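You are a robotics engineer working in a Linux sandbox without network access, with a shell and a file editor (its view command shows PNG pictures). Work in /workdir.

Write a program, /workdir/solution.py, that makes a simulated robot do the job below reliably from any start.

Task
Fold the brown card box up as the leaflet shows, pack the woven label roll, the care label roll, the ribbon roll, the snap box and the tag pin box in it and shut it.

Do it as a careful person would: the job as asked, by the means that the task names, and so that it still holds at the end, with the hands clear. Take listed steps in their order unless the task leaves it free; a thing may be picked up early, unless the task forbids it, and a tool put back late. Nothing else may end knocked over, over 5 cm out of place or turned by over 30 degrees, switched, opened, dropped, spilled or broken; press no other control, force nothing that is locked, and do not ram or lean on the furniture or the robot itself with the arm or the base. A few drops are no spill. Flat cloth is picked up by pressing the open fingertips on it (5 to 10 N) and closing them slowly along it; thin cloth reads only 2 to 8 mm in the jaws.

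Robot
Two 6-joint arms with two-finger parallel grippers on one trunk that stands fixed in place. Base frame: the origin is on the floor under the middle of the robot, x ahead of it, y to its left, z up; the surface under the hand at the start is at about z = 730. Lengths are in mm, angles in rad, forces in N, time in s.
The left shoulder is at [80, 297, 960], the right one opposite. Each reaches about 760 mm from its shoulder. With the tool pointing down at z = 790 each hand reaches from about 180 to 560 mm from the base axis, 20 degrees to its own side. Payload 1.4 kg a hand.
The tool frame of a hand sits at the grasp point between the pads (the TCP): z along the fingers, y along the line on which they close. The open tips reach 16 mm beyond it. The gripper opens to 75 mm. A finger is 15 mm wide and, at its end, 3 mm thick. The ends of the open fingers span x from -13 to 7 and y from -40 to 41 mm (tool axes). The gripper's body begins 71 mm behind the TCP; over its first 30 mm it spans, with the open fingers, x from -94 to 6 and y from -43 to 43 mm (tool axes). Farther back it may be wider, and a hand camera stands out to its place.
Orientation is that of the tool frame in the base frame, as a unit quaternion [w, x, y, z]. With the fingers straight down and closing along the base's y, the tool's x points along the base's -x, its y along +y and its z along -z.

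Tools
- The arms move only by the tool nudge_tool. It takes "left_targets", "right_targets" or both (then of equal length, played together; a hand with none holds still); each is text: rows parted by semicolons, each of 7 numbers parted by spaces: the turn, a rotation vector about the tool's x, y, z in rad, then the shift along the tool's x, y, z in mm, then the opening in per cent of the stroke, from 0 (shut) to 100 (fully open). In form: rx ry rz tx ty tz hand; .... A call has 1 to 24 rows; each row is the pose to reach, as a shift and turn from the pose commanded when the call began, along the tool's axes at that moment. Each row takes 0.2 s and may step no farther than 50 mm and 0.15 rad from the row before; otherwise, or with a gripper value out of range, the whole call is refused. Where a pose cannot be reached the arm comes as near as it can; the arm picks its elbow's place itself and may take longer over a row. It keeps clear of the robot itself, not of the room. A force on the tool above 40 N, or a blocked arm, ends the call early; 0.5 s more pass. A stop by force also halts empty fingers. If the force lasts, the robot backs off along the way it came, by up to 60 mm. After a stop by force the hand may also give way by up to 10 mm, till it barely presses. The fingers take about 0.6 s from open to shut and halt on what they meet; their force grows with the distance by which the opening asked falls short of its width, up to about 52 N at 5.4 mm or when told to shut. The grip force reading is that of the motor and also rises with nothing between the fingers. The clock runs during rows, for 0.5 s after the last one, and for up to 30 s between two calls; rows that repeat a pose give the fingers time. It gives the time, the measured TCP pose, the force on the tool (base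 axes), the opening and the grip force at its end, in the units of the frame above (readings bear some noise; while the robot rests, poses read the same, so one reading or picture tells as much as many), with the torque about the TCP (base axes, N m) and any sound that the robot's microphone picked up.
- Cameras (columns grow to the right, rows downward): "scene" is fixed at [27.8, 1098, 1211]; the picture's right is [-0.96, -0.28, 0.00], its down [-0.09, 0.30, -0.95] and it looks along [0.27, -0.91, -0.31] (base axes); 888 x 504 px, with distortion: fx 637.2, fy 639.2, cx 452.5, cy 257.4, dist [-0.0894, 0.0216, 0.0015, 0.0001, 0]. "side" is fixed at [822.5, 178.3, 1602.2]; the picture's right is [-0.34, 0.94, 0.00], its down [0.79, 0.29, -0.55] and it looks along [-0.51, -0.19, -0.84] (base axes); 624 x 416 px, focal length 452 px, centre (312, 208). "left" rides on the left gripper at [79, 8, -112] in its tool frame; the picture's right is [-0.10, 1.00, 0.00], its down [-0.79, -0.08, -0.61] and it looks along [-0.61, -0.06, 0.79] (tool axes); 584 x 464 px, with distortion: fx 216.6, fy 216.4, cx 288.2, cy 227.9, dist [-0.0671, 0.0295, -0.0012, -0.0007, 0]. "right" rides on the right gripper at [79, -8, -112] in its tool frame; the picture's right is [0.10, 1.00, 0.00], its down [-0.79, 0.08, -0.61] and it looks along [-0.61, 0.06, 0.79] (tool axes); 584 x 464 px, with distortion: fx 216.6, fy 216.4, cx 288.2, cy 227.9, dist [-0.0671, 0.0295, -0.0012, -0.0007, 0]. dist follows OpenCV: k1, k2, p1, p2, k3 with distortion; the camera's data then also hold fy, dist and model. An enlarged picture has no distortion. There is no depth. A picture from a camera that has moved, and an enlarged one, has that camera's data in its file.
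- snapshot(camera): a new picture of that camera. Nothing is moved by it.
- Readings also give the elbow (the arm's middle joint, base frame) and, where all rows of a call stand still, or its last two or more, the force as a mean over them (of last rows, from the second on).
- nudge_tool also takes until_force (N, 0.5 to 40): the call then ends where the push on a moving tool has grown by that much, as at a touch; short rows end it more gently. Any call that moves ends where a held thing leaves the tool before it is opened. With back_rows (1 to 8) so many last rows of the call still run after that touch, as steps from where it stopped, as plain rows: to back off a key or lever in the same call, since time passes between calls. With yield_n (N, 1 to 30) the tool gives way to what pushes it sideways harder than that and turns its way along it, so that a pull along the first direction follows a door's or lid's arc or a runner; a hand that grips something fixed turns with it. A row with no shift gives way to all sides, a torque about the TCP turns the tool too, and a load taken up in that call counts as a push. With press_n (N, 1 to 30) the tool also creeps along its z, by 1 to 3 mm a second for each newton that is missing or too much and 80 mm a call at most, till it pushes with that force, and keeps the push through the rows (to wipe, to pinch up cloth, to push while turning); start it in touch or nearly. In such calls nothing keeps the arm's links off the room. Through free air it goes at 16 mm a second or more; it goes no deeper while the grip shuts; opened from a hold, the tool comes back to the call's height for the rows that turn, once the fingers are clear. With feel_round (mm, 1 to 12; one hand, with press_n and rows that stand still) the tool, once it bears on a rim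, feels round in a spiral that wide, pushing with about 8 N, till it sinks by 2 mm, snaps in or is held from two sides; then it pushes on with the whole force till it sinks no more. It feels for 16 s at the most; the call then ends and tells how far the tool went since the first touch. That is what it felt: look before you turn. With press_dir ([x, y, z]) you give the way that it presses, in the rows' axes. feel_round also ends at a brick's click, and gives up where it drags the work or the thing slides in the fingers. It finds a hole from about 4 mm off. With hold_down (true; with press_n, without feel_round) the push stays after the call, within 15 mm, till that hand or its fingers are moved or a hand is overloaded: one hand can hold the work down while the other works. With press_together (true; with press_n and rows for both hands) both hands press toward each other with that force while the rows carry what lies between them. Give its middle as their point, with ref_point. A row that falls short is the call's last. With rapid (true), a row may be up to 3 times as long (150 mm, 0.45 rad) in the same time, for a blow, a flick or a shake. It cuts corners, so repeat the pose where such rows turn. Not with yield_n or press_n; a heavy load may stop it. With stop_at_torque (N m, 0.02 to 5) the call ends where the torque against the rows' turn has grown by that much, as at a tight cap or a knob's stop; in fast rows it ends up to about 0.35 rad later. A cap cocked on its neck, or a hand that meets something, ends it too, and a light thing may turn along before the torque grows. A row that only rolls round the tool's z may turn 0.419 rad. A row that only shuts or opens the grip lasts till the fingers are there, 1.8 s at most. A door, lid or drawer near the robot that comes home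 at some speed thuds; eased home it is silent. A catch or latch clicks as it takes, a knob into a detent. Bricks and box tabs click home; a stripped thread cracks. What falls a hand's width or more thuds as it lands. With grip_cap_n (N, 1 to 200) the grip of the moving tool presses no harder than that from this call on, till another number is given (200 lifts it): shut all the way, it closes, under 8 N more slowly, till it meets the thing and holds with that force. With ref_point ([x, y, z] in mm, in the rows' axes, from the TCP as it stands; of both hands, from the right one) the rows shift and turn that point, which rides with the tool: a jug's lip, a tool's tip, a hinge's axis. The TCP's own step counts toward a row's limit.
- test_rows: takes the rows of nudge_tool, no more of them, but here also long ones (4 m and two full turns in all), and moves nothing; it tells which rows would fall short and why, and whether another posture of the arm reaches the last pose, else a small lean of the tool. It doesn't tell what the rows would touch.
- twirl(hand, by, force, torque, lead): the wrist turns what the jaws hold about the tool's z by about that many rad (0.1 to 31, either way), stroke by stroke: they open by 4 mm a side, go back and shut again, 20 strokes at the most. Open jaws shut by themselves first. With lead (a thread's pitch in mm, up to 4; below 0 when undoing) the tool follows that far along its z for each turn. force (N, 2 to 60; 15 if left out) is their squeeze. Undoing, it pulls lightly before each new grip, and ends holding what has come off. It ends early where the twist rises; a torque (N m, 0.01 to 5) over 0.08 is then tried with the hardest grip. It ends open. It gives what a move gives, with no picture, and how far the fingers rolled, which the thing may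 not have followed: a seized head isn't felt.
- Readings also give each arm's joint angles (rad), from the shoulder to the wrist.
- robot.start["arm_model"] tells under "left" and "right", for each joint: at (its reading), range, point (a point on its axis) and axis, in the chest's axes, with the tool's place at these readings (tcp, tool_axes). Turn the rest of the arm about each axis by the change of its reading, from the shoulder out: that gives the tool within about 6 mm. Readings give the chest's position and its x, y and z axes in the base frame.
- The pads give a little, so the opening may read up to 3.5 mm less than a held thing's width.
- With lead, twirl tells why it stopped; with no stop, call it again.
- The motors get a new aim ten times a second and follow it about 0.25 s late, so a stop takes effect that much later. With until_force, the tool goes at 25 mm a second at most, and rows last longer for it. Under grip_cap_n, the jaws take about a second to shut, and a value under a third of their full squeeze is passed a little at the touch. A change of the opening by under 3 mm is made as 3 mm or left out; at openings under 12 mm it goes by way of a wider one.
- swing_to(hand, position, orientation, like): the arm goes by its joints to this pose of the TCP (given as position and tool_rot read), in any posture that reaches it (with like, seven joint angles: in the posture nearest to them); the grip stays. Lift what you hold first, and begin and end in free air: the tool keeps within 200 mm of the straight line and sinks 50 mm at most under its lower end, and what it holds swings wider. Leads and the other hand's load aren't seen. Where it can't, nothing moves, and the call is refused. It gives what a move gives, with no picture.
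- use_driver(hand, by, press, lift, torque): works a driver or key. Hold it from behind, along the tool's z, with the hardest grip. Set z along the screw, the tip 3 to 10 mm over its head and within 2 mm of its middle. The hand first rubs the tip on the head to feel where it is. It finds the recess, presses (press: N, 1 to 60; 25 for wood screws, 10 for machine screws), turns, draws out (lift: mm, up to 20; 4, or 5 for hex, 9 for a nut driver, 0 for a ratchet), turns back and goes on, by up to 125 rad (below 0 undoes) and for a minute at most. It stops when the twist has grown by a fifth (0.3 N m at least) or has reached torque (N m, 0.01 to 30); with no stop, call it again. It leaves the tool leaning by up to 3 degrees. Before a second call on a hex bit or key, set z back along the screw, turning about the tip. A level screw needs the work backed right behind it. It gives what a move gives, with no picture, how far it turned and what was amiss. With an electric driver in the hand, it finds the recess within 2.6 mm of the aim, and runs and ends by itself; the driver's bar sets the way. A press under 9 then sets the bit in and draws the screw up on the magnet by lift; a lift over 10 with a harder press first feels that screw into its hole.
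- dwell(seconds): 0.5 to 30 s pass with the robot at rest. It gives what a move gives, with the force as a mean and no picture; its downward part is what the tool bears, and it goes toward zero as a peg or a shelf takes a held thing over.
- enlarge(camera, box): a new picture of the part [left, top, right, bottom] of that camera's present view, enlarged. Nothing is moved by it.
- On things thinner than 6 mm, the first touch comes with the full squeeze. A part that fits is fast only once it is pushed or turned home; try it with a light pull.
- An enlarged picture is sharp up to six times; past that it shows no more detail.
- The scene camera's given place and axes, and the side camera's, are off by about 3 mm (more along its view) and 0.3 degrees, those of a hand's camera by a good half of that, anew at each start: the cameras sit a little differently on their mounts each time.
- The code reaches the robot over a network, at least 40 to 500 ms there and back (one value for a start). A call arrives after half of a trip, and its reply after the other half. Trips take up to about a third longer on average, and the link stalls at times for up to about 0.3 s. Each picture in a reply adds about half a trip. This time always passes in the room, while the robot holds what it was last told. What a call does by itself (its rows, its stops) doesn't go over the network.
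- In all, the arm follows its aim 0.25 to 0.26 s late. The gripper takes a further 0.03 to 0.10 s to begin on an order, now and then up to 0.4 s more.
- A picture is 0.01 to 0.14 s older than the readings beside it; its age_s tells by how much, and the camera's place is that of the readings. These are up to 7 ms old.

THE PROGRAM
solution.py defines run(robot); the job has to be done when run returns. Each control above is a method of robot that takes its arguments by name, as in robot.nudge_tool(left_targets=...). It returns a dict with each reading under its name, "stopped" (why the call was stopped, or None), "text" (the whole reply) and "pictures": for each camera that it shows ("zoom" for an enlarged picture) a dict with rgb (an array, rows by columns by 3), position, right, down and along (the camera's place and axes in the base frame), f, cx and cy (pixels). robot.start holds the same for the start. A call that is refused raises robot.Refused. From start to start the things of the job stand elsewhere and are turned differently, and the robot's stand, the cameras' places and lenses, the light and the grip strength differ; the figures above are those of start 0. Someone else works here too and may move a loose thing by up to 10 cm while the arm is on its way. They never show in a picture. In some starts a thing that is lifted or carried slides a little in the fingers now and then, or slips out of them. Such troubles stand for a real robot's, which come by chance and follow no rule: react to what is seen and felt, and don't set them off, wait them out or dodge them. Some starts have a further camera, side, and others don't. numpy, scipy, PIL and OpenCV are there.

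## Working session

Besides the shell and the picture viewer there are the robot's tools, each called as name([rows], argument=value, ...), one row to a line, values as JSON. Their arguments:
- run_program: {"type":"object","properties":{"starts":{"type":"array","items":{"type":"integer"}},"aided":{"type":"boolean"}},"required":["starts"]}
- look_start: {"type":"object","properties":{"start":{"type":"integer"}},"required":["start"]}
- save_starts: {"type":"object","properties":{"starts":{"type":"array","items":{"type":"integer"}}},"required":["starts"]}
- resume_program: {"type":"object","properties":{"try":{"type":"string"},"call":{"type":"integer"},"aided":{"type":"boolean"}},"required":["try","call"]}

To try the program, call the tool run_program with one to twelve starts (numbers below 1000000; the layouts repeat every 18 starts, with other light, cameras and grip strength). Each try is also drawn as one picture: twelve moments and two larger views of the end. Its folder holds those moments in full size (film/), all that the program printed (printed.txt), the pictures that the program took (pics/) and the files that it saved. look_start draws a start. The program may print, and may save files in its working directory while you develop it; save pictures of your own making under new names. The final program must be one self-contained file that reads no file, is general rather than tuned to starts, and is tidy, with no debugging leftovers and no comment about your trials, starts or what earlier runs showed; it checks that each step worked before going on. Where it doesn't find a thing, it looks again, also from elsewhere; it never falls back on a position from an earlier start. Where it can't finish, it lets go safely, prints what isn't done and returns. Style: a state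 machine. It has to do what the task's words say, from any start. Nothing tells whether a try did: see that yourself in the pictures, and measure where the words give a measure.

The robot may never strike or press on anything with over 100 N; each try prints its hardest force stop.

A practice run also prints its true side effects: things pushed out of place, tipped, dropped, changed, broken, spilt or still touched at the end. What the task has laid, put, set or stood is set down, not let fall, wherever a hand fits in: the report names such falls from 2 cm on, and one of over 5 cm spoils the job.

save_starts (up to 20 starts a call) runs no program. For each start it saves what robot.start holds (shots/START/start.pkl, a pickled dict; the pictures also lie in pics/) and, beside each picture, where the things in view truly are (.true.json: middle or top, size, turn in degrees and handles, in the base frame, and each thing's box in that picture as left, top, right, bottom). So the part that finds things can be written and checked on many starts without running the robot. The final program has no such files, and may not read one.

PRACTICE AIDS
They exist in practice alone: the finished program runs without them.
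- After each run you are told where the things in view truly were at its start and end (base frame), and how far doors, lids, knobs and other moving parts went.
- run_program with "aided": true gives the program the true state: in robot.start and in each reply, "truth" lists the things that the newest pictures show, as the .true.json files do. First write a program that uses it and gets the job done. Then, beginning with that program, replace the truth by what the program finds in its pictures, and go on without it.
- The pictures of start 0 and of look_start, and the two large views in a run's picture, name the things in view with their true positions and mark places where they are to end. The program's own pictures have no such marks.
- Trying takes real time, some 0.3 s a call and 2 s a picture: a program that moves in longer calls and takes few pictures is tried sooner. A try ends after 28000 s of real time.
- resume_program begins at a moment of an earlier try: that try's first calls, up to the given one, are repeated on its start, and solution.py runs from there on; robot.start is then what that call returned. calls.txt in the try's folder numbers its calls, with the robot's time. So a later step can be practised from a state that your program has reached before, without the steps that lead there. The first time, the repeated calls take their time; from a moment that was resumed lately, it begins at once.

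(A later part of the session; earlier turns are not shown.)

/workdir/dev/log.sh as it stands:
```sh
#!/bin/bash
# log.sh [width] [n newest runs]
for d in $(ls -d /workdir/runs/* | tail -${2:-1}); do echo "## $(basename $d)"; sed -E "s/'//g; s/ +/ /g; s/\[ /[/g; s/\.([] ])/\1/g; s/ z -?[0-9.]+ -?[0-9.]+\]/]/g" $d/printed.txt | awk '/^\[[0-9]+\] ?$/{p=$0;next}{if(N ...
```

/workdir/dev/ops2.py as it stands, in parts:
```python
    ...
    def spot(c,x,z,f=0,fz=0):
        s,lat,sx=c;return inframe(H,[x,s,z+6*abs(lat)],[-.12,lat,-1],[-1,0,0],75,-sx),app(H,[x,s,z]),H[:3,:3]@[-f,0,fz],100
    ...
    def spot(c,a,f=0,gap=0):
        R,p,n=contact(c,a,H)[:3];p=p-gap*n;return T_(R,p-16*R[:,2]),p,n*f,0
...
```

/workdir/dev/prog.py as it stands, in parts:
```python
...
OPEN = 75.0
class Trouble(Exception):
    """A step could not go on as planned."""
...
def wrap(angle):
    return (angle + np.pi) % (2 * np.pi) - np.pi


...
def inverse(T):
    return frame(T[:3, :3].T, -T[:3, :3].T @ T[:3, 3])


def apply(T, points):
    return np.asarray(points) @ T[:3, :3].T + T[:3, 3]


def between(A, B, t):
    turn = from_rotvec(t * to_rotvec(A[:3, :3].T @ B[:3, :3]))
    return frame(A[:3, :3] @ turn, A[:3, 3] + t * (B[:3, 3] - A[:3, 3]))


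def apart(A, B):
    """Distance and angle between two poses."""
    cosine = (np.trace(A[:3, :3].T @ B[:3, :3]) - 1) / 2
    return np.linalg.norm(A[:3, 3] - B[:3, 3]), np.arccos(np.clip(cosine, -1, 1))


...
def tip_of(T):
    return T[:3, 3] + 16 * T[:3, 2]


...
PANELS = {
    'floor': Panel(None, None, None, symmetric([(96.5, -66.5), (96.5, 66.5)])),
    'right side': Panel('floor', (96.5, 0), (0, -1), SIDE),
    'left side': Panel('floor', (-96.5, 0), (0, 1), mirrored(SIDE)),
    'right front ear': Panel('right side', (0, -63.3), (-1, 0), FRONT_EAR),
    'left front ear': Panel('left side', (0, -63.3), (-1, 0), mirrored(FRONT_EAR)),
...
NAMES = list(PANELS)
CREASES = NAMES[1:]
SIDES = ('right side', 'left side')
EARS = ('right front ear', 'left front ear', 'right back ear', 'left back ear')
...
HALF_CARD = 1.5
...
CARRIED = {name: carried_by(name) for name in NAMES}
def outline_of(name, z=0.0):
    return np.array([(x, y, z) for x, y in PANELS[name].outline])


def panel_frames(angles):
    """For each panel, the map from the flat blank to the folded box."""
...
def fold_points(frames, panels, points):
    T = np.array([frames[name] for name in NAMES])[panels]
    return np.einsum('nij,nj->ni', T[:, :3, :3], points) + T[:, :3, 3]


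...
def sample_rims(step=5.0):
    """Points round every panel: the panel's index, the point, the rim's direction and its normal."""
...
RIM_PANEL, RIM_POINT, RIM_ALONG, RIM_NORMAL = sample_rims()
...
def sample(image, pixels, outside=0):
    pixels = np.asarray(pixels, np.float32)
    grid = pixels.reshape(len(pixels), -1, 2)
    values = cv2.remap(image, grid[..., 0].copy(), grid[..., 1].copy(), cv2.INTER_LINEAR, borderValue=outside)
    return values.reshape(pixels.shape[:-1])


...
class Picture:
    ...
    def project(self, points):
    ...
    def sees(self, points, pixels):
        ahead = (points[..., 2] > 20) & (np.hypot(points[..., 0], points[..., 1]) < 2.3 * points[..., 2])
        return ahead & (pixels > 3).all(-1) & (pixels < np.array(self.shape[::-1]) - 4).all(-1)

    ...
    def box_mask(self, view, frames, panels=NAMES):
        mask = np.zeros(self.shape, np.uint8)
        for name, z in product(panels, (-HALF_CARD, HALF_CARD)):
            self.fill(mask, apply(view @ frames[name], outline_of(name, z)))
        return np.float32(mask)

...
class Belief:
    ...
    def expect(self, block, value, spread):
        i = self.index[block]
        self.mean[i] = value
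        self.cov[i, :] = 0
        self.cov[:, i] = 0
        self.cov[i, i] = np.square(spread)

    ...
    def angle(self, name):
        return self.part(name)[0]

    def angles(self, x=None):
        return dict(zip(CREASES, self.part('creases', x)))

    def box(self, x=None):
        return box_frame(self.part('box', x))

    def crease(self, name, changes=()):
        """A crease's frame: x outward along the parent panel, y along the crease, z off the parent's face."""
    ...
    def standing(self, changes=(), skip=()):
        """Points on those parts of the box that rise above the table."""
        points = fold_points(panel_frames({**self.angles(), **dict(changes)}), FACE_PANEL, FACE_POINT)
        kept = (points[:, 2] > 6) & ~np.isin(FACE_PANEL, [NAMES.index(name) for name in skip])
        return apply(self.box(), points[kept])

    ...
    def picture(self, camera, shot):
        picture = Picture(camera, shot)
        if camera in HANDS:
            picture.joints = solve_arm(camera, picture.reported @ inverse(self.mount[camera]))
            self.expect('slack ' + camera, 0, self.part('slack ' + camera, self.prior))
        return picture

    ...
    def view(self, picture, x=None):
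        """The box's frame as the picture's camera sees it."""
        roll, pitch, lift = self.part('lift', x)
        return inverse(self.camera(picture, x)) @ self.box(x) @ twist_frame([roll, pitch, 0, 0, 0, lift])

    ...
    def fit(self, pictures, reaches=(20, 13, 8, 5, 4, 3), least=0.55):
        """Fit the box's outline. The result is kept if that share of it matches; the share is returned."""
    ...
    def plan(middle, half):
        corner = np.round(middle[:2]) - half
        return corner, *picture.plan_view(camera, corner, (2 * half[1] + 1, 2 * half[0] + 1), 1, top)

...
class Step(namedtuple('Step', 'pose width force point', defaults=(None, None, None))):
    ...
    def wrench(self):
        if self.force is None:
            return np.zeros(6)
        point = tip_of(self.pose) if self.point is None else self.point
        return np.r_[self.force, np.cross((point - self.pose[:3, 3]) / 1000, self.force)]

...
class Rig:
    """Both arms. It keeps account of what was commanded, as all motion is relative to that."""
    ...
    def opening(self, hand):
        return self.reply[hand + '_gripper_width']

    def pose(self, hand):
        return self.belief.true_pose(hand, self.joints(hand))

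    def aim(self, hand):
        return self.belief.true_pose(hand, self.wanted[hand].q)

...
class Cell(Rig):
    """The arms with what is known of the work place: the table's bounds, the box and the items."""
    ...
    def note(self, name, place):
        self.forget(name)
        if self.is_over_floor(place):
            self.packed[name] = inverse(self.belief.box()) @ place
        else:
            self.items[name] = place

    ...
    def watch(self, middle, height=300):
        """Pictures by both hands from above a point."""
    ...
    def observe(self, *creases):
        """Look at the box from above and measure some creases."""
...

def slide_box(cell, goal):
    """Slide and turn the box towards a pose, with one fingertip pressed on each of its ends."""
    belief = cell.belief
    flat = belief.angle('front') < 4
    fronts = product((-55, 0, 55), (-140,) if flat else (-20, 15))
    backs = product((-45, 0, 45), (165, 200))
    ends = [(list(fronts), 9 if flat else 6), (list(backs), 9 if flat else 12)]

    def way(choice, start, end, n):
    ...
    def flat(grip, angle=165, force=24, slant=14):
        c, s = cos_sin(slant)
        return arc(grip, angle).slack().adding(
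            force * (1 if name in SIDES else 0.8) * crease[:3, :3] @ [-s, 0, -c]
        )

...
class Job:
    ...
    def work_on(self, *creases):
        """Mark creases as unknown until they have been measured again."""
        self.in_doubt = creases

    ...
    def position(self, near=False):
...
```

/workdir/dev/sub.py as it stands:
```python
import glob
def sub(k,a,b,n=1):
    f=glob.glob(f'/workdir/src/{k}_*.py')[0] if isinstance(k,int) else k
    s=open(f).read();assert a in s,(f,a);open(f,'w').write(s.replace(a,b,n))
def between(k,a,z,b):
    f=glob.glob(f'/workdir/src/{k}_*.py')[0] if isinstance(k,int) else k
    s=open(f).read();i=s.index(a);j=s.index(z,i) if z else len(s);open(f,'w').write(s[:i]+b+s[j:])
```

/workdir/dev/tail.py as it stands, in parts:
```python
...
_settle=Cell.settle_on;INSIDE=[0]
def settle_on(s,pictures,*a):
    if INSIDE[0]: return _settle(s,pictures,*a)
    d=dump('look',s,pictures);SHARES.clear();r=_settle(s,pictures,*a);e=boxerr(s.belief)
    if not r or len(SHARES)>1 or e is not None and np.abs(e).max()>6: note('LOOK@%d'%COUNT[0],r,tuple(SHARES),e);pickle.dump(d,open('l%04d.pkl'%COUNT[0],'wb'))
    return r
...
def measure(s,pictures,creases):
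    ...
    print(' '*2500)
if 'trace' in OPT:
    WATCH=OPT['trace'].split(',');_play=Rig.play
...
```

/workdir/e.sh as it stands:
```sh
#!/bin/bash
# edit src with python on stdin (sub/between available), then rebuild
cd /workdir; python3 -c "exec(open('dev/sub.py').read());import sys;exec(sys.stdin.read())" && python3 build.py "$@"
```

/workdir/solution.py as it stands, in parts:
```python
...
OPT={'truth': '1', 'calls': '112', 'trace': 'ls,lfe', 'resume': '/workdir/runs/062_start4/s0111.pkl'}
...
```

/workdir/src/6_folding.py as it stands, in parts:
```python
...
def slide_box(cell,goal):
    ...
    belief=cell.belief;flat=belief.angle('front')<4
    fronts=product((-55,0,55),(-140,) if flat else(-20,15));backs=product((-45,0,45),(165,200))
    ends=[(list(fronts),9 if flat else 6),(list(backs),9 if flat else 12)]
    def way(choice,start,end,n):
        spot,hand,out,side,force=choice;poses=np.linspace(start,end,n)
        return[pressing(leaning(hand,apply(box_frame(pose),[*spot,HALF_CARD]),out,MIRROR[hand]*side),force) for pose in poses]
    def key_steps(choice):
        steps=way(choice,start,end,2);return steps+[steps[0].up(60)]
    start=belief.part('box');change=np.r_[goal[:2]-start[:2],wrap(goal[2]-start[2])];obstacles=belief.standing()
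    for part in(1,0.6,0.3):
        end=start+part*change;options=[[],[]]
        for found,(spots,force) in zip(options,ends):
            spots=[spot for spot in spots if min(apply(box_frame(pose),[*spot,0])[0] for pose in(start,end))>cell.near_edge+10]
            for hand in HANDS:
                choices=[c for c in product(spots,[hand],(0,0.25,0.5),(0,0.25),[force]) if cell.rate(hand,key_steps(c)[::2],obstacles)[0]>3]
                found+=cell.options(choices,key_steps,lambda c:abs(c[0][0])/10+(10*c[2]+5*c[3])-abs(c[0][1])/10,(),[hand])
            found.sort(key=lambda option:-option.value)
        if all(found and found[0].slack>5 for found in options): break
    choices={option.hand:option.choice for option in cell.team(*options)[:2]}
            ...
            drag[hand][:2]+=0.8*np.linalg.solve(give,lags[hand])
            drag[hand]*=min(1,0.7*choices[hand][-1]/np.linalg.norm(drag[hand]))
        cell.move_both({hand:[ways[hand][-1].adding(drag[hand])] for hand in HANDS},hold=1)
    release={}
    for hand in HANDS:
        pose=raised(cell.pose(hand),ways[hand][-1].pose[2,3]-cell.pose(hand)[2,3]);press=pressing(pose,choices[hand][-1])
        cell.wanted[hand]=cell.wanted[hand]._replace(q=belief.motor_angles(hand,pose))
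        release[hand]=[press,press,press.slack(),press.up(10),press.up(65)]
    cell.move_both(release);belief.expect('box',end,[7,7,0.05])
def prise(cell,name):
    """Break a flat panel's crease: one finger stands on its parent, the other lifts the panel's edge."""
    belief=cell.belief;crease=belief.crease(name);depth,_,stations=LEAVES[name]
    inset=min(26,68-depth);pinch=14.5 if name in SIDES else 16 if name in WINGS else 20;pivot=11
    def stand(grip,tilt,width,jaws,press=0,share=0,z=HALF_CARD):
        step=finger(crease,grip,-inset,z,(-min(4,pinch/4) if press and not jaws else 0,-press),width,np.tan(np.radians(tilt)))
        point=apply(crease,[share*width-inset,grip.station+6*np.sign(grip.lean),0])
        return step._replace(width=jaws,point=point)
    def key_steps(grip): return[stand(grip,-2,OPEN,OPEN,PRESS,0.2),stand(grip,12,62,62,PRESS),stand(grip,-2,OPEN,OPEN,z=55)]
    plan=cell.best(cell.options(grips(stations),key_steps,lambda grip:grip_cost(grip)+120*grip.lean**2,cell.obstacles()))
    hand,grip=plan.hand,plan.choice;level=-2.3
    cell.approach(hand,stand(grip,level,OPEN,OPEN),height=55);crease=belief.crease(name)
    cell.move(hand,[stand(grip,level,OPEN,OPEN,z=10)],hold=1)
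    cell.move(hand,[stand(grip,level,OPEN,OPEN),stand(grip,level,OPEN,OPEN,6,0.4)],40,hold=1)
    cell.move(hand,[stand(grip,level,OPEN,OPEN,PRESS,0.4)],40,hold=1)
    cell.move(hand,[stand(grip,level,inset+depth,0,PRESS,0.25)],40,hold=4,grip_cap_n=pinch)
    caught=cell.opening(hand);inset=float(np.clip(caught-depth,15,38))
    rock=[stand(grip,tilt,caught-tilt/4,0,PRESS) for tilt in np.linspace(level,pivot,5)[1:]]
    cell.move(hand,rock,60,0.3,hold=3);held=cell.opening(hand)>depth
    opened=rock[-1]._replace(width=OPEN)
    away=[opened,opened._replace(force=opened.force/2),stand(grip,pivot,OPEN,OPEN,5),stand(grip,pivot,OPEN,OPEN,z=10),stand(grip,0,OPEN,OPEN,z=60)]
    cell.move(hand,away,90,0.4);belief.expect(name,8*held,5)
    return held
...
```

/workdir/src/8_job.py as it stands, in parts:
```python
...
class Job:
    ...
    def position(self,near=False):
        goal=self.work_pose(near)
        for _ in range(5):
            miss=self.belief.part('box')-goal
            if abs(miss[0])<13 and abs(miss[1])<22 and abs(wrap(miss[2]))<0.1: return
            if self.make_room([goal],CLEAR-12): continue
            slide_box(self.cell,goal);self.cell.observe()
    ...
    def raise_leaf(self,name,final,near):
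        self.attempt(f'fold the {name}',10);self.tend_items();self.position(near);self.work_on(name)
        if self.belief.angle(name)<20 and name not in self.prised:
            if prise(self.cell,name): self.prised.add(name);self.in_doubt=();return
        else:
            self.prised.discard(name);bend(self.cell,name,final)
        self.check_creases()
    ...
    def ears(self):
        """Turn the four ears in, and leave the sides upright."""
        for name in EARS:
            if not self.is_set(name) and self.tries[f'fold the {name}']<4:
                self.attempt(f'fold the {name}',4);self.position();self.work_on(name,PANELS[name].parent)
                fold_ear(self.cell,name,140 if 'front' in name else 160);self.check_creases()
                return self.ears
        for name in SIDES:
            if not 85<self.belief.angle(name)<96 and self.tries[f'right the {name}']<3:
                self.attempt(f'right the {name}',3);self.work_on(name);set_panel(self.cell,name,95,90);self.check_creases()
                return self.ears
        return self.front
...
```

View /workdir/v/m.png

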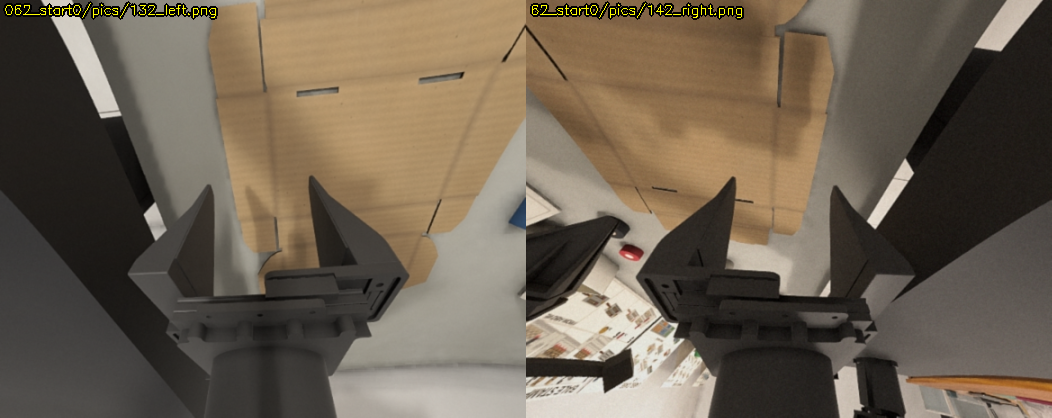

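```bash
cd /workdir; python3 build.py dev truth=1 calls=110 resume=/workdir/runs/062_start0/s0081.pkl trace=rs low=45
```

```text
2986 lines; long: [931, 1056, 2345]
```

resume_program(try="062_start0", call=81, aided=true)

```text
start 0: the program ran to its end; ended at 186 s after 42 calls; force stops 0; side effects: none; picture: runs/064_start0/film.png
truly, at the start (base frame, mm): brown card box middle [298.0, 76.0, 731.0], turned 165.0 degrees; woven label roll middle [548.0, 105.0, 739.0], turned 156.0 degrees; brown card box inside top [297.0, 74.0, 733.0], turned 165.0 degrees; care label roll middle [503.0, 11.0, 740.0], turned -30.0 degrees; ribbon roll middle [464.0, 189.0, 738.0], turned -179.0 degrees; snap box middle [585.0, -54.0, 740.0], turned 93.0 degrees; tag pin box middle [476.0, 308.0, 740.0], turned 46.0 degrees; brown card box inner wall middle [333.0, 212.0, 731.0], turned to 0.0 degrees (shut 90.0, open 0.0); brown card box wall top middle [326.0, 187.0, 731.0], turned to -0.0 degrees (shut 90.0, open 0.0); brown card box front wall middle [320.0, 162.0, 731.0], turned to -0.0 degrees (shut 90.0, open 0.0); brown card box right front ear middle [205.0, 195.0, 731.0], turned to -0.0 degrees (shut 90.0, open 0.0); brown card box lid flap middle [234.0, -169.0, 731.0], turned to 0.0 degrees (shut 90.0, open 0.0); brown card box left front ear middle [436.0, 135.0, 731.0], turned to -0.0 degrees (shut 90.0, open 0.0); brown card box right side middle [182.0, 106.0, 731.0], turned to 0.0 degrees (shut 90.0, open 0.0); small square tray middle [270.0, 460.0, 741.0], turned -90.0 degrees; brown card box left lid wing middle [359.0, -122.0, 731.0], turned to 0.0 degrees (shut 90.0, open 0.0)
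truly, at the end (base frame, mm): brown card box middle [363.0, 28.0, 731.0], turned -180.0 degrees; woven label roll middle [553.0, 203.0, 739.0], turned 156.0 degrees; brown card box inside top [363.0, 27.0, 733.0], turned -180.0 degrees; care label roll middle [361.0, 286.0, 740.0], turned 1.0 degrees; ribbon roll middle [566.0, 297.0, 738.0], turned -148.0 degrees; snap box middle [585.0, -54.0, 740.0], turned 93.0 degrees; tag pin box middle [476.0, 308.0, 740.0], turned 46.0 degrees; brown card box right side middle [244.0, 28.0, 733.0], turned to 3.9 degrees (shut 90.0, open 0.0); brown card box right front ear middle [244.0, 120.0, 733.0], turned to 0.1 degrees (shut 90.0, open 0.0); brown card box right back ear middle [245.0, -61.0, 733.0], turned to 0.3 degrees (shut 90.0, open 0.0); brown card box front wall middle [363.0, 118.0, 732.0], turned to 0.0 degrees (shut 90.0, open 0.0); brown card box back wall middle [364.0, -61.0, 732.0], turned to 0.0 degrees (shut 90.0, open 0.0); brown card box wall top middle [363.0, 144.0, 732.0], turned to -0.2 degrees (shut 90.0, open 0.0); brown card box inner wall middle [363.0, 169.0, 732.0], turned to 0.2 degrees (shut 90.0, open 0.0); brown card box right lid wing middle [255.0, -148.0, 732.0], turned to 0.3 degrees (shut 90.0, open 0.0); brown card box lid middle [364.0, -145.0, 732.0], turned to -0.1 degrees (shut 90.0, open 0.0)
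truly, parts that move: brown card box inner wall turns from 90 (shut) to 0 (open) degrees: 0 at the start, 0 to 0.2 on the way, 0.2 at the end; brown card box wall top turns from 90 (shut) to 0 (open) degrees: -0 at the start, -0.2 to -0 on the way, -0.2 at the end; brown card box front wall turns from 90 (shut) to 0 (open) degrees: -0 at the start, -0 to -0 on the way, 0 at the end; brown card box right front ear turns from 90 (shut) to 0 (open) degrees: -0 at the start, -0 to 0.1 on the way, 0.1 at the end; brown card box lid flap turns from 90 (shut) to 0 (open) degrees: 0 at the start, 0 to 0.3 on the way, 0.3 at the end; brown card box left front ear turns from 90 (shut) to 0 (open) degrees: -0 at the start, -0 to 0.1 on the way, 0.1 at the end; brown card box right side turns from 90 (shut) to 0 (open) degrees: 0 at the start, 0 to 19.7 on the way, 3.9 at the end; brown card box left lid wing turns from 90 (shut) to 0 (open) degrees: 0 at the start, 0 to 0.4 on the way, 0.4 at the end
```

```bash
cd /workdir; dev/log.sh 150 1 | tail -12; ls runs/064*/pics/*.png | sed 's/.*\///' | tail -7 | tr '\n' ' '
```

```text
 99 | l 1,-141,2 want 0,-140,2 w0 F0,0,-9
 101 | l 0,-140,2 want 1,-138,2 w0 F0,0,-9
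 103 | l 0,-140,2 want 1,-138,2 w0 F0,0,-9
 @109 1.00 372,27,180 [6.2 -1.4 0.4]
> prise right side R s4 (0,0.15,1)
 113 rs=0 | r 113,-1,8 want 111,0,9 w75 F0,0,0
 115 rs=0 | r 114,-2,1 want 111,0,1 w75 F0,0,-6
 117 rs=0 | r 115,-3,-1 want 111,0,1 w74 F0,0,-22
 119 rs=0 | r 111,-2,-1 want 108,0,1 w64 F-4,-0,-22
 121 rs=20 | r 109,-2,7 want 108,-1,8 w63 F-4,-0,-22
= True
[123]stopped at 123
134_right.png 138_right.png 140_right.png 142_right.png 144_right.png 147_right.png 149_right.png 
```

```bash
cd /workdir; cat > dev/x_left.py <<'EOF'
_best=Cell.best
Cell.best=staticmethod(lambda o:_best([x for x in o if x.hand=='left' and tuple(x.choice)==(0,-0.15,-1)] or o))
EOF
./e.sh dev truth=1 calls=175 resume=/workdir/runs/062_start0/s0081.pkl trace=rs low=60 extra=x_left.py <<'EOF'
sub(6,"reach=depth-11;first=max(10,belief.angle(name));width=OPEN if first<40 else 50;flatten=final>150","bite=7 if name in SIDES else 11;reach=depth-bite;first=max(10,belief.angle(name));width=OPEN if first<40 else 50;flatten=final>150")
sub(6,"min(depth*s-9,reach),(-push","min(depth*s-min(bite,9),reach),(-push")
sub(6,"np.clip(depth*s-12,0,reach)","np.clip(depth*s-bite-1,0,reach)")
sub(6,"target=min(final,145)","target=min(final,122 if name in SIDES else 145)")
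sub(6,"presses=[flat(grip,145,10,24),flat(grip,150,23,22),flat(grip,165,24,14)]","presses=[flat(grip,133,8,40)]*(name in SIDES)+[flat(grip,143,12,27),flat(grip,150,23,21),flat(grip,165,24,13)]")
EOF
```

```text
2992 lines; long: [931, 1056, 2351]
```

resume_program(try="062_start0", call=81, aided=true)

```text
start 0: the program ran to its end; ended at 282 s after 104 calls; force stops 0; side effects: none; picture: runs/065_start0/film.png
truly, at the start (base frame, mm): brown card box middle [298.0, 76.0, 731.0], turned 165.0 degrees; woven label roll middle [548.0, 105.0, 739.0], turned 156.0 degrees; brown card box inside top [297.0, 74.0, 733.0], turned 165.0 degrees; care label roll middle [503.0, 11.0, 740.0], turned -30.0 degrees; ribbon roll middle [464.0, 189.0, 738.0], turned -179.0 degrees; snap box middle [585.0, -54.0, 740.0], turned 93.0 degrees; tag pin box middle [476.0, 308.0, 740.0], turned 46.0 degrees; brown card box inner wall middle [333.0, 212.0, 731.0], turned to 0.0 degrees (shut 90.0, open 0.0); brown card box wall top middle [326.0, 187.0, 731.0], turned to -0.0 degrees (shut 90.0, open 0.0); brown card box front wall middle [320.0, 162.0, 731.0], turned to -0.0 degrees (shut 90.0, open 0.0); brown card box right front ear middle [205.0, 195.0, 731.0], turned to -0.0 degrees (shut 90.0, open 0.0); brown card box lid flap middle [234.0, -169.0, 731.0], turned to 0.0 degrees (shut 90.0, open 0.0); brown card box left front ear middle [436.0, 135.0, 731.0], turned to -0.0 degrees (shut 90.0, open 0.0); brown card box right side middle [182.0, 106.0, 731.0], turned to 0.0 degrees (shut 90.0, open 0.0); small square tray middle [270.0, 460.0, 741.0], turned -90.0 degrees; brown card box left lid wing middle [359.0, -122.0, 731.0], turned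 to 0.0 degrees (shut 90.0, open 0.0)
truly, at the end (base frame, mm): brown card box middle [364.0, 28.0, 731.0], turned -179.0 degrees; woven label roll middle [553.0, 203.0, 739.0], turned 156.0 degrees; brown card box inside top [364.0, 26.0, 733.0], turned -179.0 degrees; care label roll middle [361.0, 286.0, 740.0], turned 1.0 degrees; ribbon roll middle [566.0, 297.0, 738.0], turned -148.0 degrees; snap box middle [585.0, -54.0, 740.0], turned 93.0 degrees; tag pin box middle [476.0, 308.0, 740.0], turned 46.0 degrees; brown card box left front ear middle [467.0, 121.0, 753.0], turned to -15.2 degrees (shut 90.0, open 0.0); brown card box left back ear middle [471.0, -58.0, 753.0], turned to -15.5 degrees (shut 90.0, open 0.0); brown card box left lid wing middle [477.0, -146.0, 732.0], turned to 0.4 degrees (shut 90.0, open 0.0); brown card box left side middle [462.0, 30.0, 754.0], turned to 86.2 degrees (shut 90.0, open 0.0); brown card box back wall middle [366.0, -62.0, 731.0], turned to 0.0 degrees (shut 90.0, open 0.0); brown card box wall top middle [361.0, 143.0, 732.0], turned to -0.2 degrees (shut 90.0, open 0.0); brown card box inner wall middle [361.0, 168.0, 732.0], turned to 0.2 degrees (shut 90.0, open 0.0); brown card box lid middle [369.0, -146.0, 732.0], turned to 0.1 degrees (shut 90.0, open 0.0); brown card box front wall middle [362.0, 117.0, 732.0], turned to 0.0 degrees (shut 90.0, open 0.0)
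truly, parts that move: brown card box inner wall turns from 90 (shut) to 0 (open) degrees: 0 at the start, 0 to 0.2 on the way, 0.2 at the end; brown card box wall top turns from 90 (shut) to 0 (open) degrees: -0 at the start, -0.2 to -0 on the way, -0.2 at the end; brown card box front wall turns from 90 (shut) to 0 (open) degrees: -0 at the start, -0 to 0.1 on the way, 0 at the end; brown card box right front ear turns from 90 (shut) to 0 (open) degrees: -0 at the start, -0 to 0.1 on the way, 0.1 at the end; brown card box lid flap turns from 90 (shut) to 0 (open) degrees: 0 at the start, 0 to 0.3 on the way, 0.3 at the end; brown card box left front ear turns from 90 (shut) to 0 (open) degrees: -0 at the start, -29.2 to 0.1 on the way, -15.2 at the end; brown card box right side turns from 90 (shut) to 0 (open) degrees: 0 at the start, 0 to 0.5 on the way, 0.1 at the end; brown card box left lid wing turns from 90 (shut) to 0 (open) degrees: 0 at the start, 0 to 0.4 on the way, 0.4 at the end
```

```bash
cd /workdir; dev/log.sh 150 1 | grep -v "l [-0-9]*,-1[34]" | tail -32
```

```text
 117 rs=0 | l 112,2,2 want 111,-0,1 w75 F0,0,-6
 119 rs=0 | l 113,3,1 want 111,-0,1 w74 F0,0,-22
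 121 rs=0 | l 110,2,0 want 108,-0,1 w68 F-4,0,-22
 123 rs=0 | l 99,4,7 want 106,1,8 w46 F-4,0,-22
= True
[125]> bend right side 170 L s11 (0,0.15,-1) R s25 ([445 -32 747],6) gap25 LOOK@128 True (1) [8.6 -3.4 0.4]
 129 rs=0 | l 115,-4,5 want 113,-1,5 w75 F0,0,-1
 131 rs=0 | l 64,14,35 want 99,-1,21 w75 F-6,0,1
 133 rs=0 | l 59,12,43 want 92,-1,30 w75 F-5,0,1
 135 rs=0 | l 44,-0,41 want 45,-1,41 w75 F-0,0,0
 137 rs=0 | l -1,-0,10 want 23,-1,17 w75 F-5,-0,-23
 139 rs=0 | r -62,50,-1 want -68,50,1 w0 F0,0,-22
 @145 0.66 369,24,181 [5.8 -2.9 0.4] rs=95
[145]> prise left side L s25 (25,-0.15,1)
 149 | l -109,-25,6 want -111,-25,9 w75 F0,0,0
 151 | l -110,-24,1 want -111,-25,1 w75 F0,0,-6
 153 | l -109,-25,-1 want -111,-25,1 w75 F0,0,-22
 155 | l -104,-25,-2 want -108,-25,1 w66 F4,-0,-22
 157 rs=0 | l -101,-26,5 want -107,-26,8 w65 F4,-0,-22
= True
[159]> bend left side 170 L s25 (25,-0.3,1) R s25 ([369 -64 749],15.3) gap28
 163 | l -111,-29,6 want -113,-26,6 w74 F0,0,-1
 165 | l -97,-26,22 want -99,-26,22 w75 F6,0,1
 167 | l -96,-25,30 want -92,-26,31 w75 F5,0,1
 169 | l -91,-24,38 want -85,-26,37 w75 F6,-0,1
 171 | r 2,88,-0 want -1,85,1 w0 F-4,-0,-22
 173 | r 2,88,-0 want -1,85,1 w0 F-4,-0,-22
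 175 | l -31,-27,36 want -40,-26,39 w75 F3,-0,-4
 177 | l -17,-29,19 want -23,-26,17 w75 F5,-0,-23
 179 rs=0 | r 6,89,-2 want -1,85,1 w0 F0,0,-22
 @185 1.00 372,25,182 [7.5 -2.5 0.5] ls=87/86 lfe=-15/-15 lbe=-16/-16
[185]stopped at 185
```

```bash
cd /workdir; cat > dev/mload.py <<'EOF'
import pickle,glob,sys,os,time
sys.path.insert(0,'/workdir/dev')
from prog import *
import prog
AB=lambda n:''.join(w[0] for w in n.split()) if ' ' in n else n
START=pickle.load(open('/workdir/shots/0/start.pkl','rb'))
class R: start=START
def load(f):
    d=pickle.load(open(f,'rb'));c=Cell(R);b=c.belief;b.mean,b.cov,b.mount=d['mean'].copy(),d['cov'].copy(),d['mount']
    P=[]
    for cam,s in d['shots']:
        s={**s,'rgb':cv2.imdecode(s['rgb'],1)};p=b.picture(cam,s);p.rgb=s['rgb'];P.append(p)
    for n,pl in d['places'].items(): c.note(n,pl)
    return d,c,P
def overlay(b,p,k=2,draw=True,pad=15):
    im=cv2.resize(p.rgb,None,fx=k,fy=k,interpolation=cv2.INTER_CUBIC)[...,::-1].copy();V=b.view(p);F=panel_frames(b.angles())
    pts=apply(V,fold_points(F,RIM_PANEL,RIM_POINT));px=p.project(pts);ok=p.sees(pts,px)
    if draw:
        for q in px[ok][::2]: cv2.circle(im,tuple(np.int32((q+.5)*k)),1,(0,255,0),-1)
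    lo=np.maximum(0,(px[ok].min(0)-pad)*k).astype(int);hi=((px[ok].max(0)+pad)*k).astype(int)
    return im[lo[1]:hi[1],lo[0]:hi[0]]
def row(ims,out='/workdir/v/m.png'):
    h=max(i.shape[0] for i in ims);cv2.imwrite(out,np.hstack([np.pad(i,((0,h-i.shape[0]),(0,4),(0,0))) for i in ims]))
EOF
python3 - <<'EOF'
import sys;sys.path.insert(0,'/workdir/dev')
from mload import *
F=sorted(glob.glob('runs/06*/m*.pkl'));print(len(F))
for f in F:
    d=pickle.load(open(f,'rb'))
    if d['creases'] and '062_start4' in f: print(f[-8:-4],[(AB(k),round(d['truth'].get(k,-99))) for k in d['creases']],end='; ')
d,c,P=load(sorted(glob.glob('runs/062_start4/m*.pkl'))[-9]);row([overlay(c.belief,p,2,False) for p in P])
EOF
```

```text
86
0088 [('rs', 87)]; 0135 [('ls', 83)]; 0164 [('rfe', 82), ('rs', -99)]; 0178 [('lfe', 79), ('ls', 72)]; 0192 [('rbe', 91), ('rs', 79)]; 0205 [('lbe', 94), ('ls', 70)]; 0215 [('rs', -99)]; 0225 [('ls', 79)]; 0251 [('lfe', 80), ('ls', 71)]; 0261 [('ls', 79)]; 0271 [('ls', 79)]; 0306 [('front', 48), ('top', 1), ('inner', 1)]; 0332 [('front', 53), ('top', 57), ('inner', 6)]; 0361 [('front', 54), ('top', 58), ('inner', 47)]; 0387 [('front', 54), ('top', 58), ('inner', 42)]; 0413 [('front', 54), ('top', 58), ('inner', 47)]; 
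```

View /workdir/v/m.png

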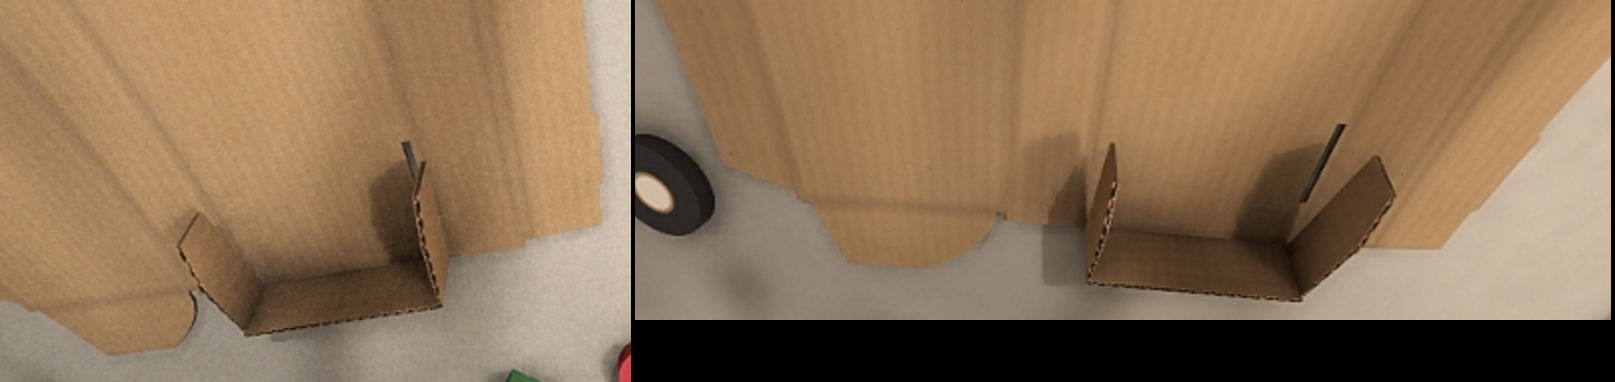

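```bash
cd /workdir; ./e.sh <<'EOF'
sub(1,"RIM_PANEL,RIM_POINT,RIM_ALONG,RIM_NORMAL=sample_rims()",'''BLANK_CORNER=np.array([-150,-170])
def paint_blank():
    """The flat blank at 1 mm a pixel, with each panel's index."""
    labels=np.full((450,300),-1,np.int16)
    for index,name in enumerate(NAMES): cv2.fillPoly(labels,[np.int32(np.round(PANELS[name].outline-BLANK_CORNER))],index)
    return labels
def is_hidden(frames,eye,points):
    """Which points in the box's frame lie behind some panel when seen from eye."""
    T=np.array([frames[name] for name in NAMES]);local=(np.r_[[eye],points]-T[:,None,:3,3])@T[:,:3,:3]
    start,end=local[:,:1],local[:,1:];behind=(start[...,2]*end[...,2]<0)&(np.abs(end[...,2])>2.5)
    share=start[...,2:]/np.where(behind[...,None],start[...,2:]-end[...,2:],np.inf)
    x,y=np.moveaxis(np.int32(np.clip((start+share*(end-start))[...,:2]-BLANK_CORNER+0.5,0,[299,449])),-1,0)
    return(behind&(BLANK[y,x]==np.arange(len(NAMES))[:,None])).any(0)
BLANK=paint_blank()
RIM_PANEL,RIM_POINT,RIM_ALONG,RIM_NORMAL=sample_rims()''')
sub(2,"    def card_edges(",'''    @cached_property
    def evidence(self):
        """For each pixel: how much it speaks for card, and the slope of its brightness along x and y."""
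        slopes=[cv2.Sobel(self.light,-1,*order,scale=1/8)*self.free for order in((1,0),(0,1))]
        return np.float32((2*self.card-1)*self.free),*slopes
    def agreement(self,view,frames,panels):
        """How well the box's outline fits the card, and the rims of some panels lie on edges."""
        card,across,down=self.evidence;area=cv2.sumElems(card*self.box_mask(view,frames,sides=(0,)))[0]
        chosen=np.isin(RIM_PANEL,panels);index=RIM_PANEL[chosen];points=fold_points(frames,index,RIM_POINT[chosen])
        seen=apply(view,points);pixels=self.project(seen)
        along=self.project(apply(view,fold_points(frames,index,(RIM_POINT+RIM_ALONG)[chosen])))-pixels
        scale=np.linalg.norm(along,axis=1)+1e-9;normals=np.c_[along[:,1],-along[:,0]]/scale[:,None]
        beside=pixels[:,None]+normals[:,None]*np.array([[-1.2],[0],[1.2]])
        slope=np.abs(sample(across,beside)*normals[:,:1]+sample(down,beside)*normals[:,1:]).mean(1)
        visible=self.sees(seen,pixels)&~is_hidden(frames,inverse(view)[:3,3],points)&(sample(self.free,pixels)[:,0]>0.9 if False else True)
        return area/40+((np.tanh(slope/0.09)-0.3)*np.minimum(scale,1))[visible].sum()
    def card_edges('''.replace("&(sample(self.free,pixels)[:,0]>0.9 if False else True)","&(sample(self.free,pixels)>0.9)"))
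sub(2,"def box_mask(self,view,frames,panels=NAMES):","def box_mask(self,view,frames,sides=(-HALF_CARD,HALF_CARD)):")
sub(2,"product(panels,(-HALF_CARD,HALF_CARD))","product(NAMES,sides)")
sub(1,"from itertools import product","from functools import cached_property\nfrom itertools import product")
sub(2,"    def locate(self",'''    def scan(self,pictures,creases):
        """Try all angles of some creases, starting from what is expected and from other guesses."""
        views=[self.view(picture) for picture in pictures];expected=self.angles();scores={}
        panels=[i for name in creases for i in CARRIED[name]]
        def score(angles):
            if angles not in scores:
                frames=panel_frames({**expected,**dict(zip(creases,angles))})
                surprise=sum(min(1,abs(angle-expected[name])/30) for name,angle in zip(creases,angles))
                scores[angles]=sum(picture.agreement(view,frames,panels) for picture,view in zip(pictures,views))-surprise
            return scores[angles]
        def improved(angles,values_of):
            for i,name in enumerate(creases):
                angles=max((angles[:i]+(value,)+angles[i+1:] for value in values_of(name,angles[i])),key=score)
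            return angles
        def anywhere(name,angle): return[angle,*range(-45 if name in EARS else 0,126,5)]
        def nearby(name,angle): return range(max(angle-4,-60 if name in EARS else 0),angle+5)
        guesses={tuple(round(expected[name]) for name in creases),(0,)*len(creases),(50,)*len(creases),(90,)*len(creases)}
        best=max((improved(improved(improved(guess,nearby),anywhere),nearby) for guess in guesses),key=score)
        for name,angle in zip(creases,improved(improved(best,anywhere),nearby)): self.expect(name,angle,1.5)
    def locate(self''')
between(5,"    def observe(self","    def measure(self",'''    def observe(self,*creases):
        """Look at the box from above and measure some creases."""
        belief=self.belief;spot=np.mean([belief.crease(name)[:3,3] for name in creases]+[belief.box()[:3,3]],0)
        if creases:
            frames=panel_frames(belief.angles())
            spot[0]=min(apply(belief.box()@frames[name],outline_of(name))[:,0].min() for name in creases)+45
        for height in(300,350):
            pictures=self.watch(spot,height)
            if self.measure(pictures,creases): return pictures
        raise Trouble('the box was not recognised')
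''')
sub(5,"        return self.settle_on(pictures)",'''        belief=self.belief;creases=[name for name in CREASES if name in creases]
        for _ in range(2*bool(creases)):
            before=belief.box();self.settle_on(pictures,least=0.35);belief.scan(pictures,creases)
            if belief.fit(pictures,(8,5,4,3),0.85)>=0.85 and apart(before,belief.box())[0]<20: return True
        return self.settle_on(pictures)''')
sub(5,"def settle_on(self,pictures,turn=0.6):","def settle_on(self,pictures,turn=0.6,least=0.55):")
sub(5,"if belief.fit(pictures,(26,18,12,8,5,4,3))>=0.55: return True","if belief.fit(pictures,(26,18,12,8,5,4,3),least)>=least: return True")
EOF
sed -i 's/def settle_on(s,pictures,\*a):/def settle_on(s,pictures,*a,**k):/; s/return _settle(s,pictures,\*a)/return _settle(s,pictures,*a,**k)/; s/r=_settle(s,pictures,\*a)/r=_settle(s,pictures,*a,**k)/' dev/tail.py
cat > dev/mtest.py <<'EOF'
"""mtest.py glob [tol]: run Cell.measure on dumps, report errors"""
from mload import *
from multiprocessing import Pool
cv2.setNumThreads(1)
def one(f):
    d,c,P=load(f);b=c.belief;t=d['truth'];cr=d['creases']
    if not any(k in t for k in cr): return None
    for k in CREASES:
        if k in t and k not in cr and 'keep' not in sys.argv: b.expect(k,t[k],2)
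    e=b.angles();t0=time.process_time();r=c.measure(P,cr);A=b.angles()
    return f,r,[(k,e[k],A[k],t[k]) for k in cr if k in t],time.process_time()-t0
if __name__=='__main__':
    tol=float(sys.argv[2]);E={};T=[]
    for x in Pool(2).map(one,sorted(f for g in sys.argv[1].split(',') for f in glob.glob('/workdir/runs/'+g+'/m*.pkl'))):
        if not x: continue
        f,r,L,t=x;T.append(t)
        for k,e,a,tr in L: E.setdefault(k.split()[-1],[]).append(a-tr)
        if not r or any(abs(a-tr)>tol for k,e,a,tr in L): print(f[14:-4],r,*['%s %.0f>%.0f/%.0f'%(AB(k),e,a,tr) for k,e,a,tr in L])
    print({k:'n%d med%.1f mad%.1f'%(len(v),np.median(v),np.median(np.abs(v-np.median(v)))) for k,v in E.items()},'time %.1f max %.1f'%(np.mean(T),max(T)))
EOF
export OMP_NUM_THREADS=1 OPENBLAS_NUM_THREADS=1; time python3 dev/mtest.py '06*' 4
```

```text
2998 lines; long: [1032, 1157, 2465]
061_start4/m0270 True front 50>55/55 top 52>0/42 inner 55>57/13
061_start4/m0323 True front 50>53/55 top 52>71/58 inner 55>-0/13
061_start4/m0349 True front 50>53/55 top 52>75/58 inner 55>38/13
061_start4/m0375 True front 50>53/55 top 52>69/58 inner 55>0/13
061_start4/m0401 True front 50>52/55 top 52>70/58 inner 55>0/13
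061_start4/m0427 True front 50>53/55 top 52>77/58 inner 55>35/13
061_start4/m0453 True front 50>52/55 top 52>71/58 inner 55>0/13
061_start4/m0479 True front 50>53/55 top 52>78/58 inner 55>35/13
062_start0/m0493 True front 50>56/57 top 52>44/84 inner 55>48/2
062_start0/m0519 True front 50>58/57 top 52>45/84 inner 55>43/0
062_start0/m0545 True front 50>58/57 top 52>42/84 inner 55>45/2
062_start0/m0571 True front 50>58/57 top 52>40/84 inner 55>48/2
062_start4/m0332 True front 50>51/53 top 52>24/57 inner 55>49/6
062_start4/m0361 True front 50>53/54 top 52>51/58 inner 55>52/47
062_start4/m0387 True front 50>53/54 top 52>47/58 inner 55>52/42
062_start4/m0413 True front 50>53/54 top 52>48/58 inner 55>54/47
{'side': 'n31 med0.3 mad0.1', 'ear': 'n11 med-0.2 mad0.7', 'front': 'n19 med-1.0 mad0.6', 'top': 'n19 med0.0 mad13.6', 'inner': 'n19 med10.0 mad22.3'} time 1.9 max 6.6
real	0m54.608s
user	1m46.408s
sys	0m0.554s
```

```bash
cd /workdir; ./e.sh dev calls=620 <<'EOF'
sub(6,"hand,grip=plan.hand,plan.choice;level=-2.3","hand,grip=plan.hand,plan.choice;level=-2.6-cell.variety*cell.random.uniform(0,0.15)")
sub(6,"held=cell.opening(hand)>depth","held=cell.opening(hand)>max(depth+3,caught-10)")
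sub(6,"change=np.r_[goal[:2]-start[:2],wrap(goal[2]-start[2])];obstacles=belief.standing()\n","change=np.r_[goal[:2]-start[:2],wrap(goal[2]-start[2])];obstacles=belief.standing()\n    change+=np.clip(change/3,-LAG,LAG)\n")
sub(6,"def slide_box(","LAG=np.array([7,7,0.05])\ndef slide_box(")
sub(6,"belief.expect('box',end,[7,7,0.05])","belief.expect('box',end-np.clip((end-start)/4,-LAG,LAG),LAG)")
sub(8,"if abs(miss[0])<13 and abs(miss[1])<22 and abs(wrap(miss[2]))<0.1: return","if -13-5*(not near)<miss[0]<14+16*near and abs(miss[1])<24 and abs(wrap(miss[2]))<0.11: return")
sub(8,"self.position(near);self.work_on(name)\n","self.position(near);self.work_on(*(NAMES[i] for i in CARRIED[name]))\n")
sub(8,"if not 85<self.belief.angle(name)<96 and self.tries[f'right the {name}']<3:","if not 85<self.belief.angle(name)<96 and not self.tries[f'right the {name}']:")
sub('dev/tail.py',"if 'trace' in OPT:",'''_prise=prise;_pl=Rig.play;INP=[0]
def prise(cell,name):
    INP[0]=1
    try: return _prise(cell,name)
    finally: INP[0]=0
def play_(s,paths,*a,**k):
    _pl(s,paths,*a,**k)
    if INP[0]:
        for h in paths:
            if s.wanted[h].wrench[2]<-5: note('(%.1f z%.0f w%.0f)'%(np.degrees(s.pose(h)[2,1]-s.aim(h)[2,1])*np.sign(s.aim(h)[:3,1]@(s.aim(h)[:3,3]-s.belief.box()@[0,0,0,1]@np.eye(4)[:,:3])),tip_of(s.pose(h))[2]-tip_of(s.aim(h))[2],s.opening(h)))
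Rig.play=play_
if 'trace' in OPT:''')
EOF
python3 dev/dry.py 4 | tail -3 | cut -c1-200
```

```text
3125 lines; long: [1032, 1157, 2469]
> set_down [600 123 730 z 0.0 0.0] None way n10 zmax62 s21 to [416 55 733 z 0.0 0.0]
> lid True R s25 (0,0.3,-1) L s-10 (40,0,-1) gap82
== 4: calls 397 rows 2579 pics 111 cpu 30 edge 259
```

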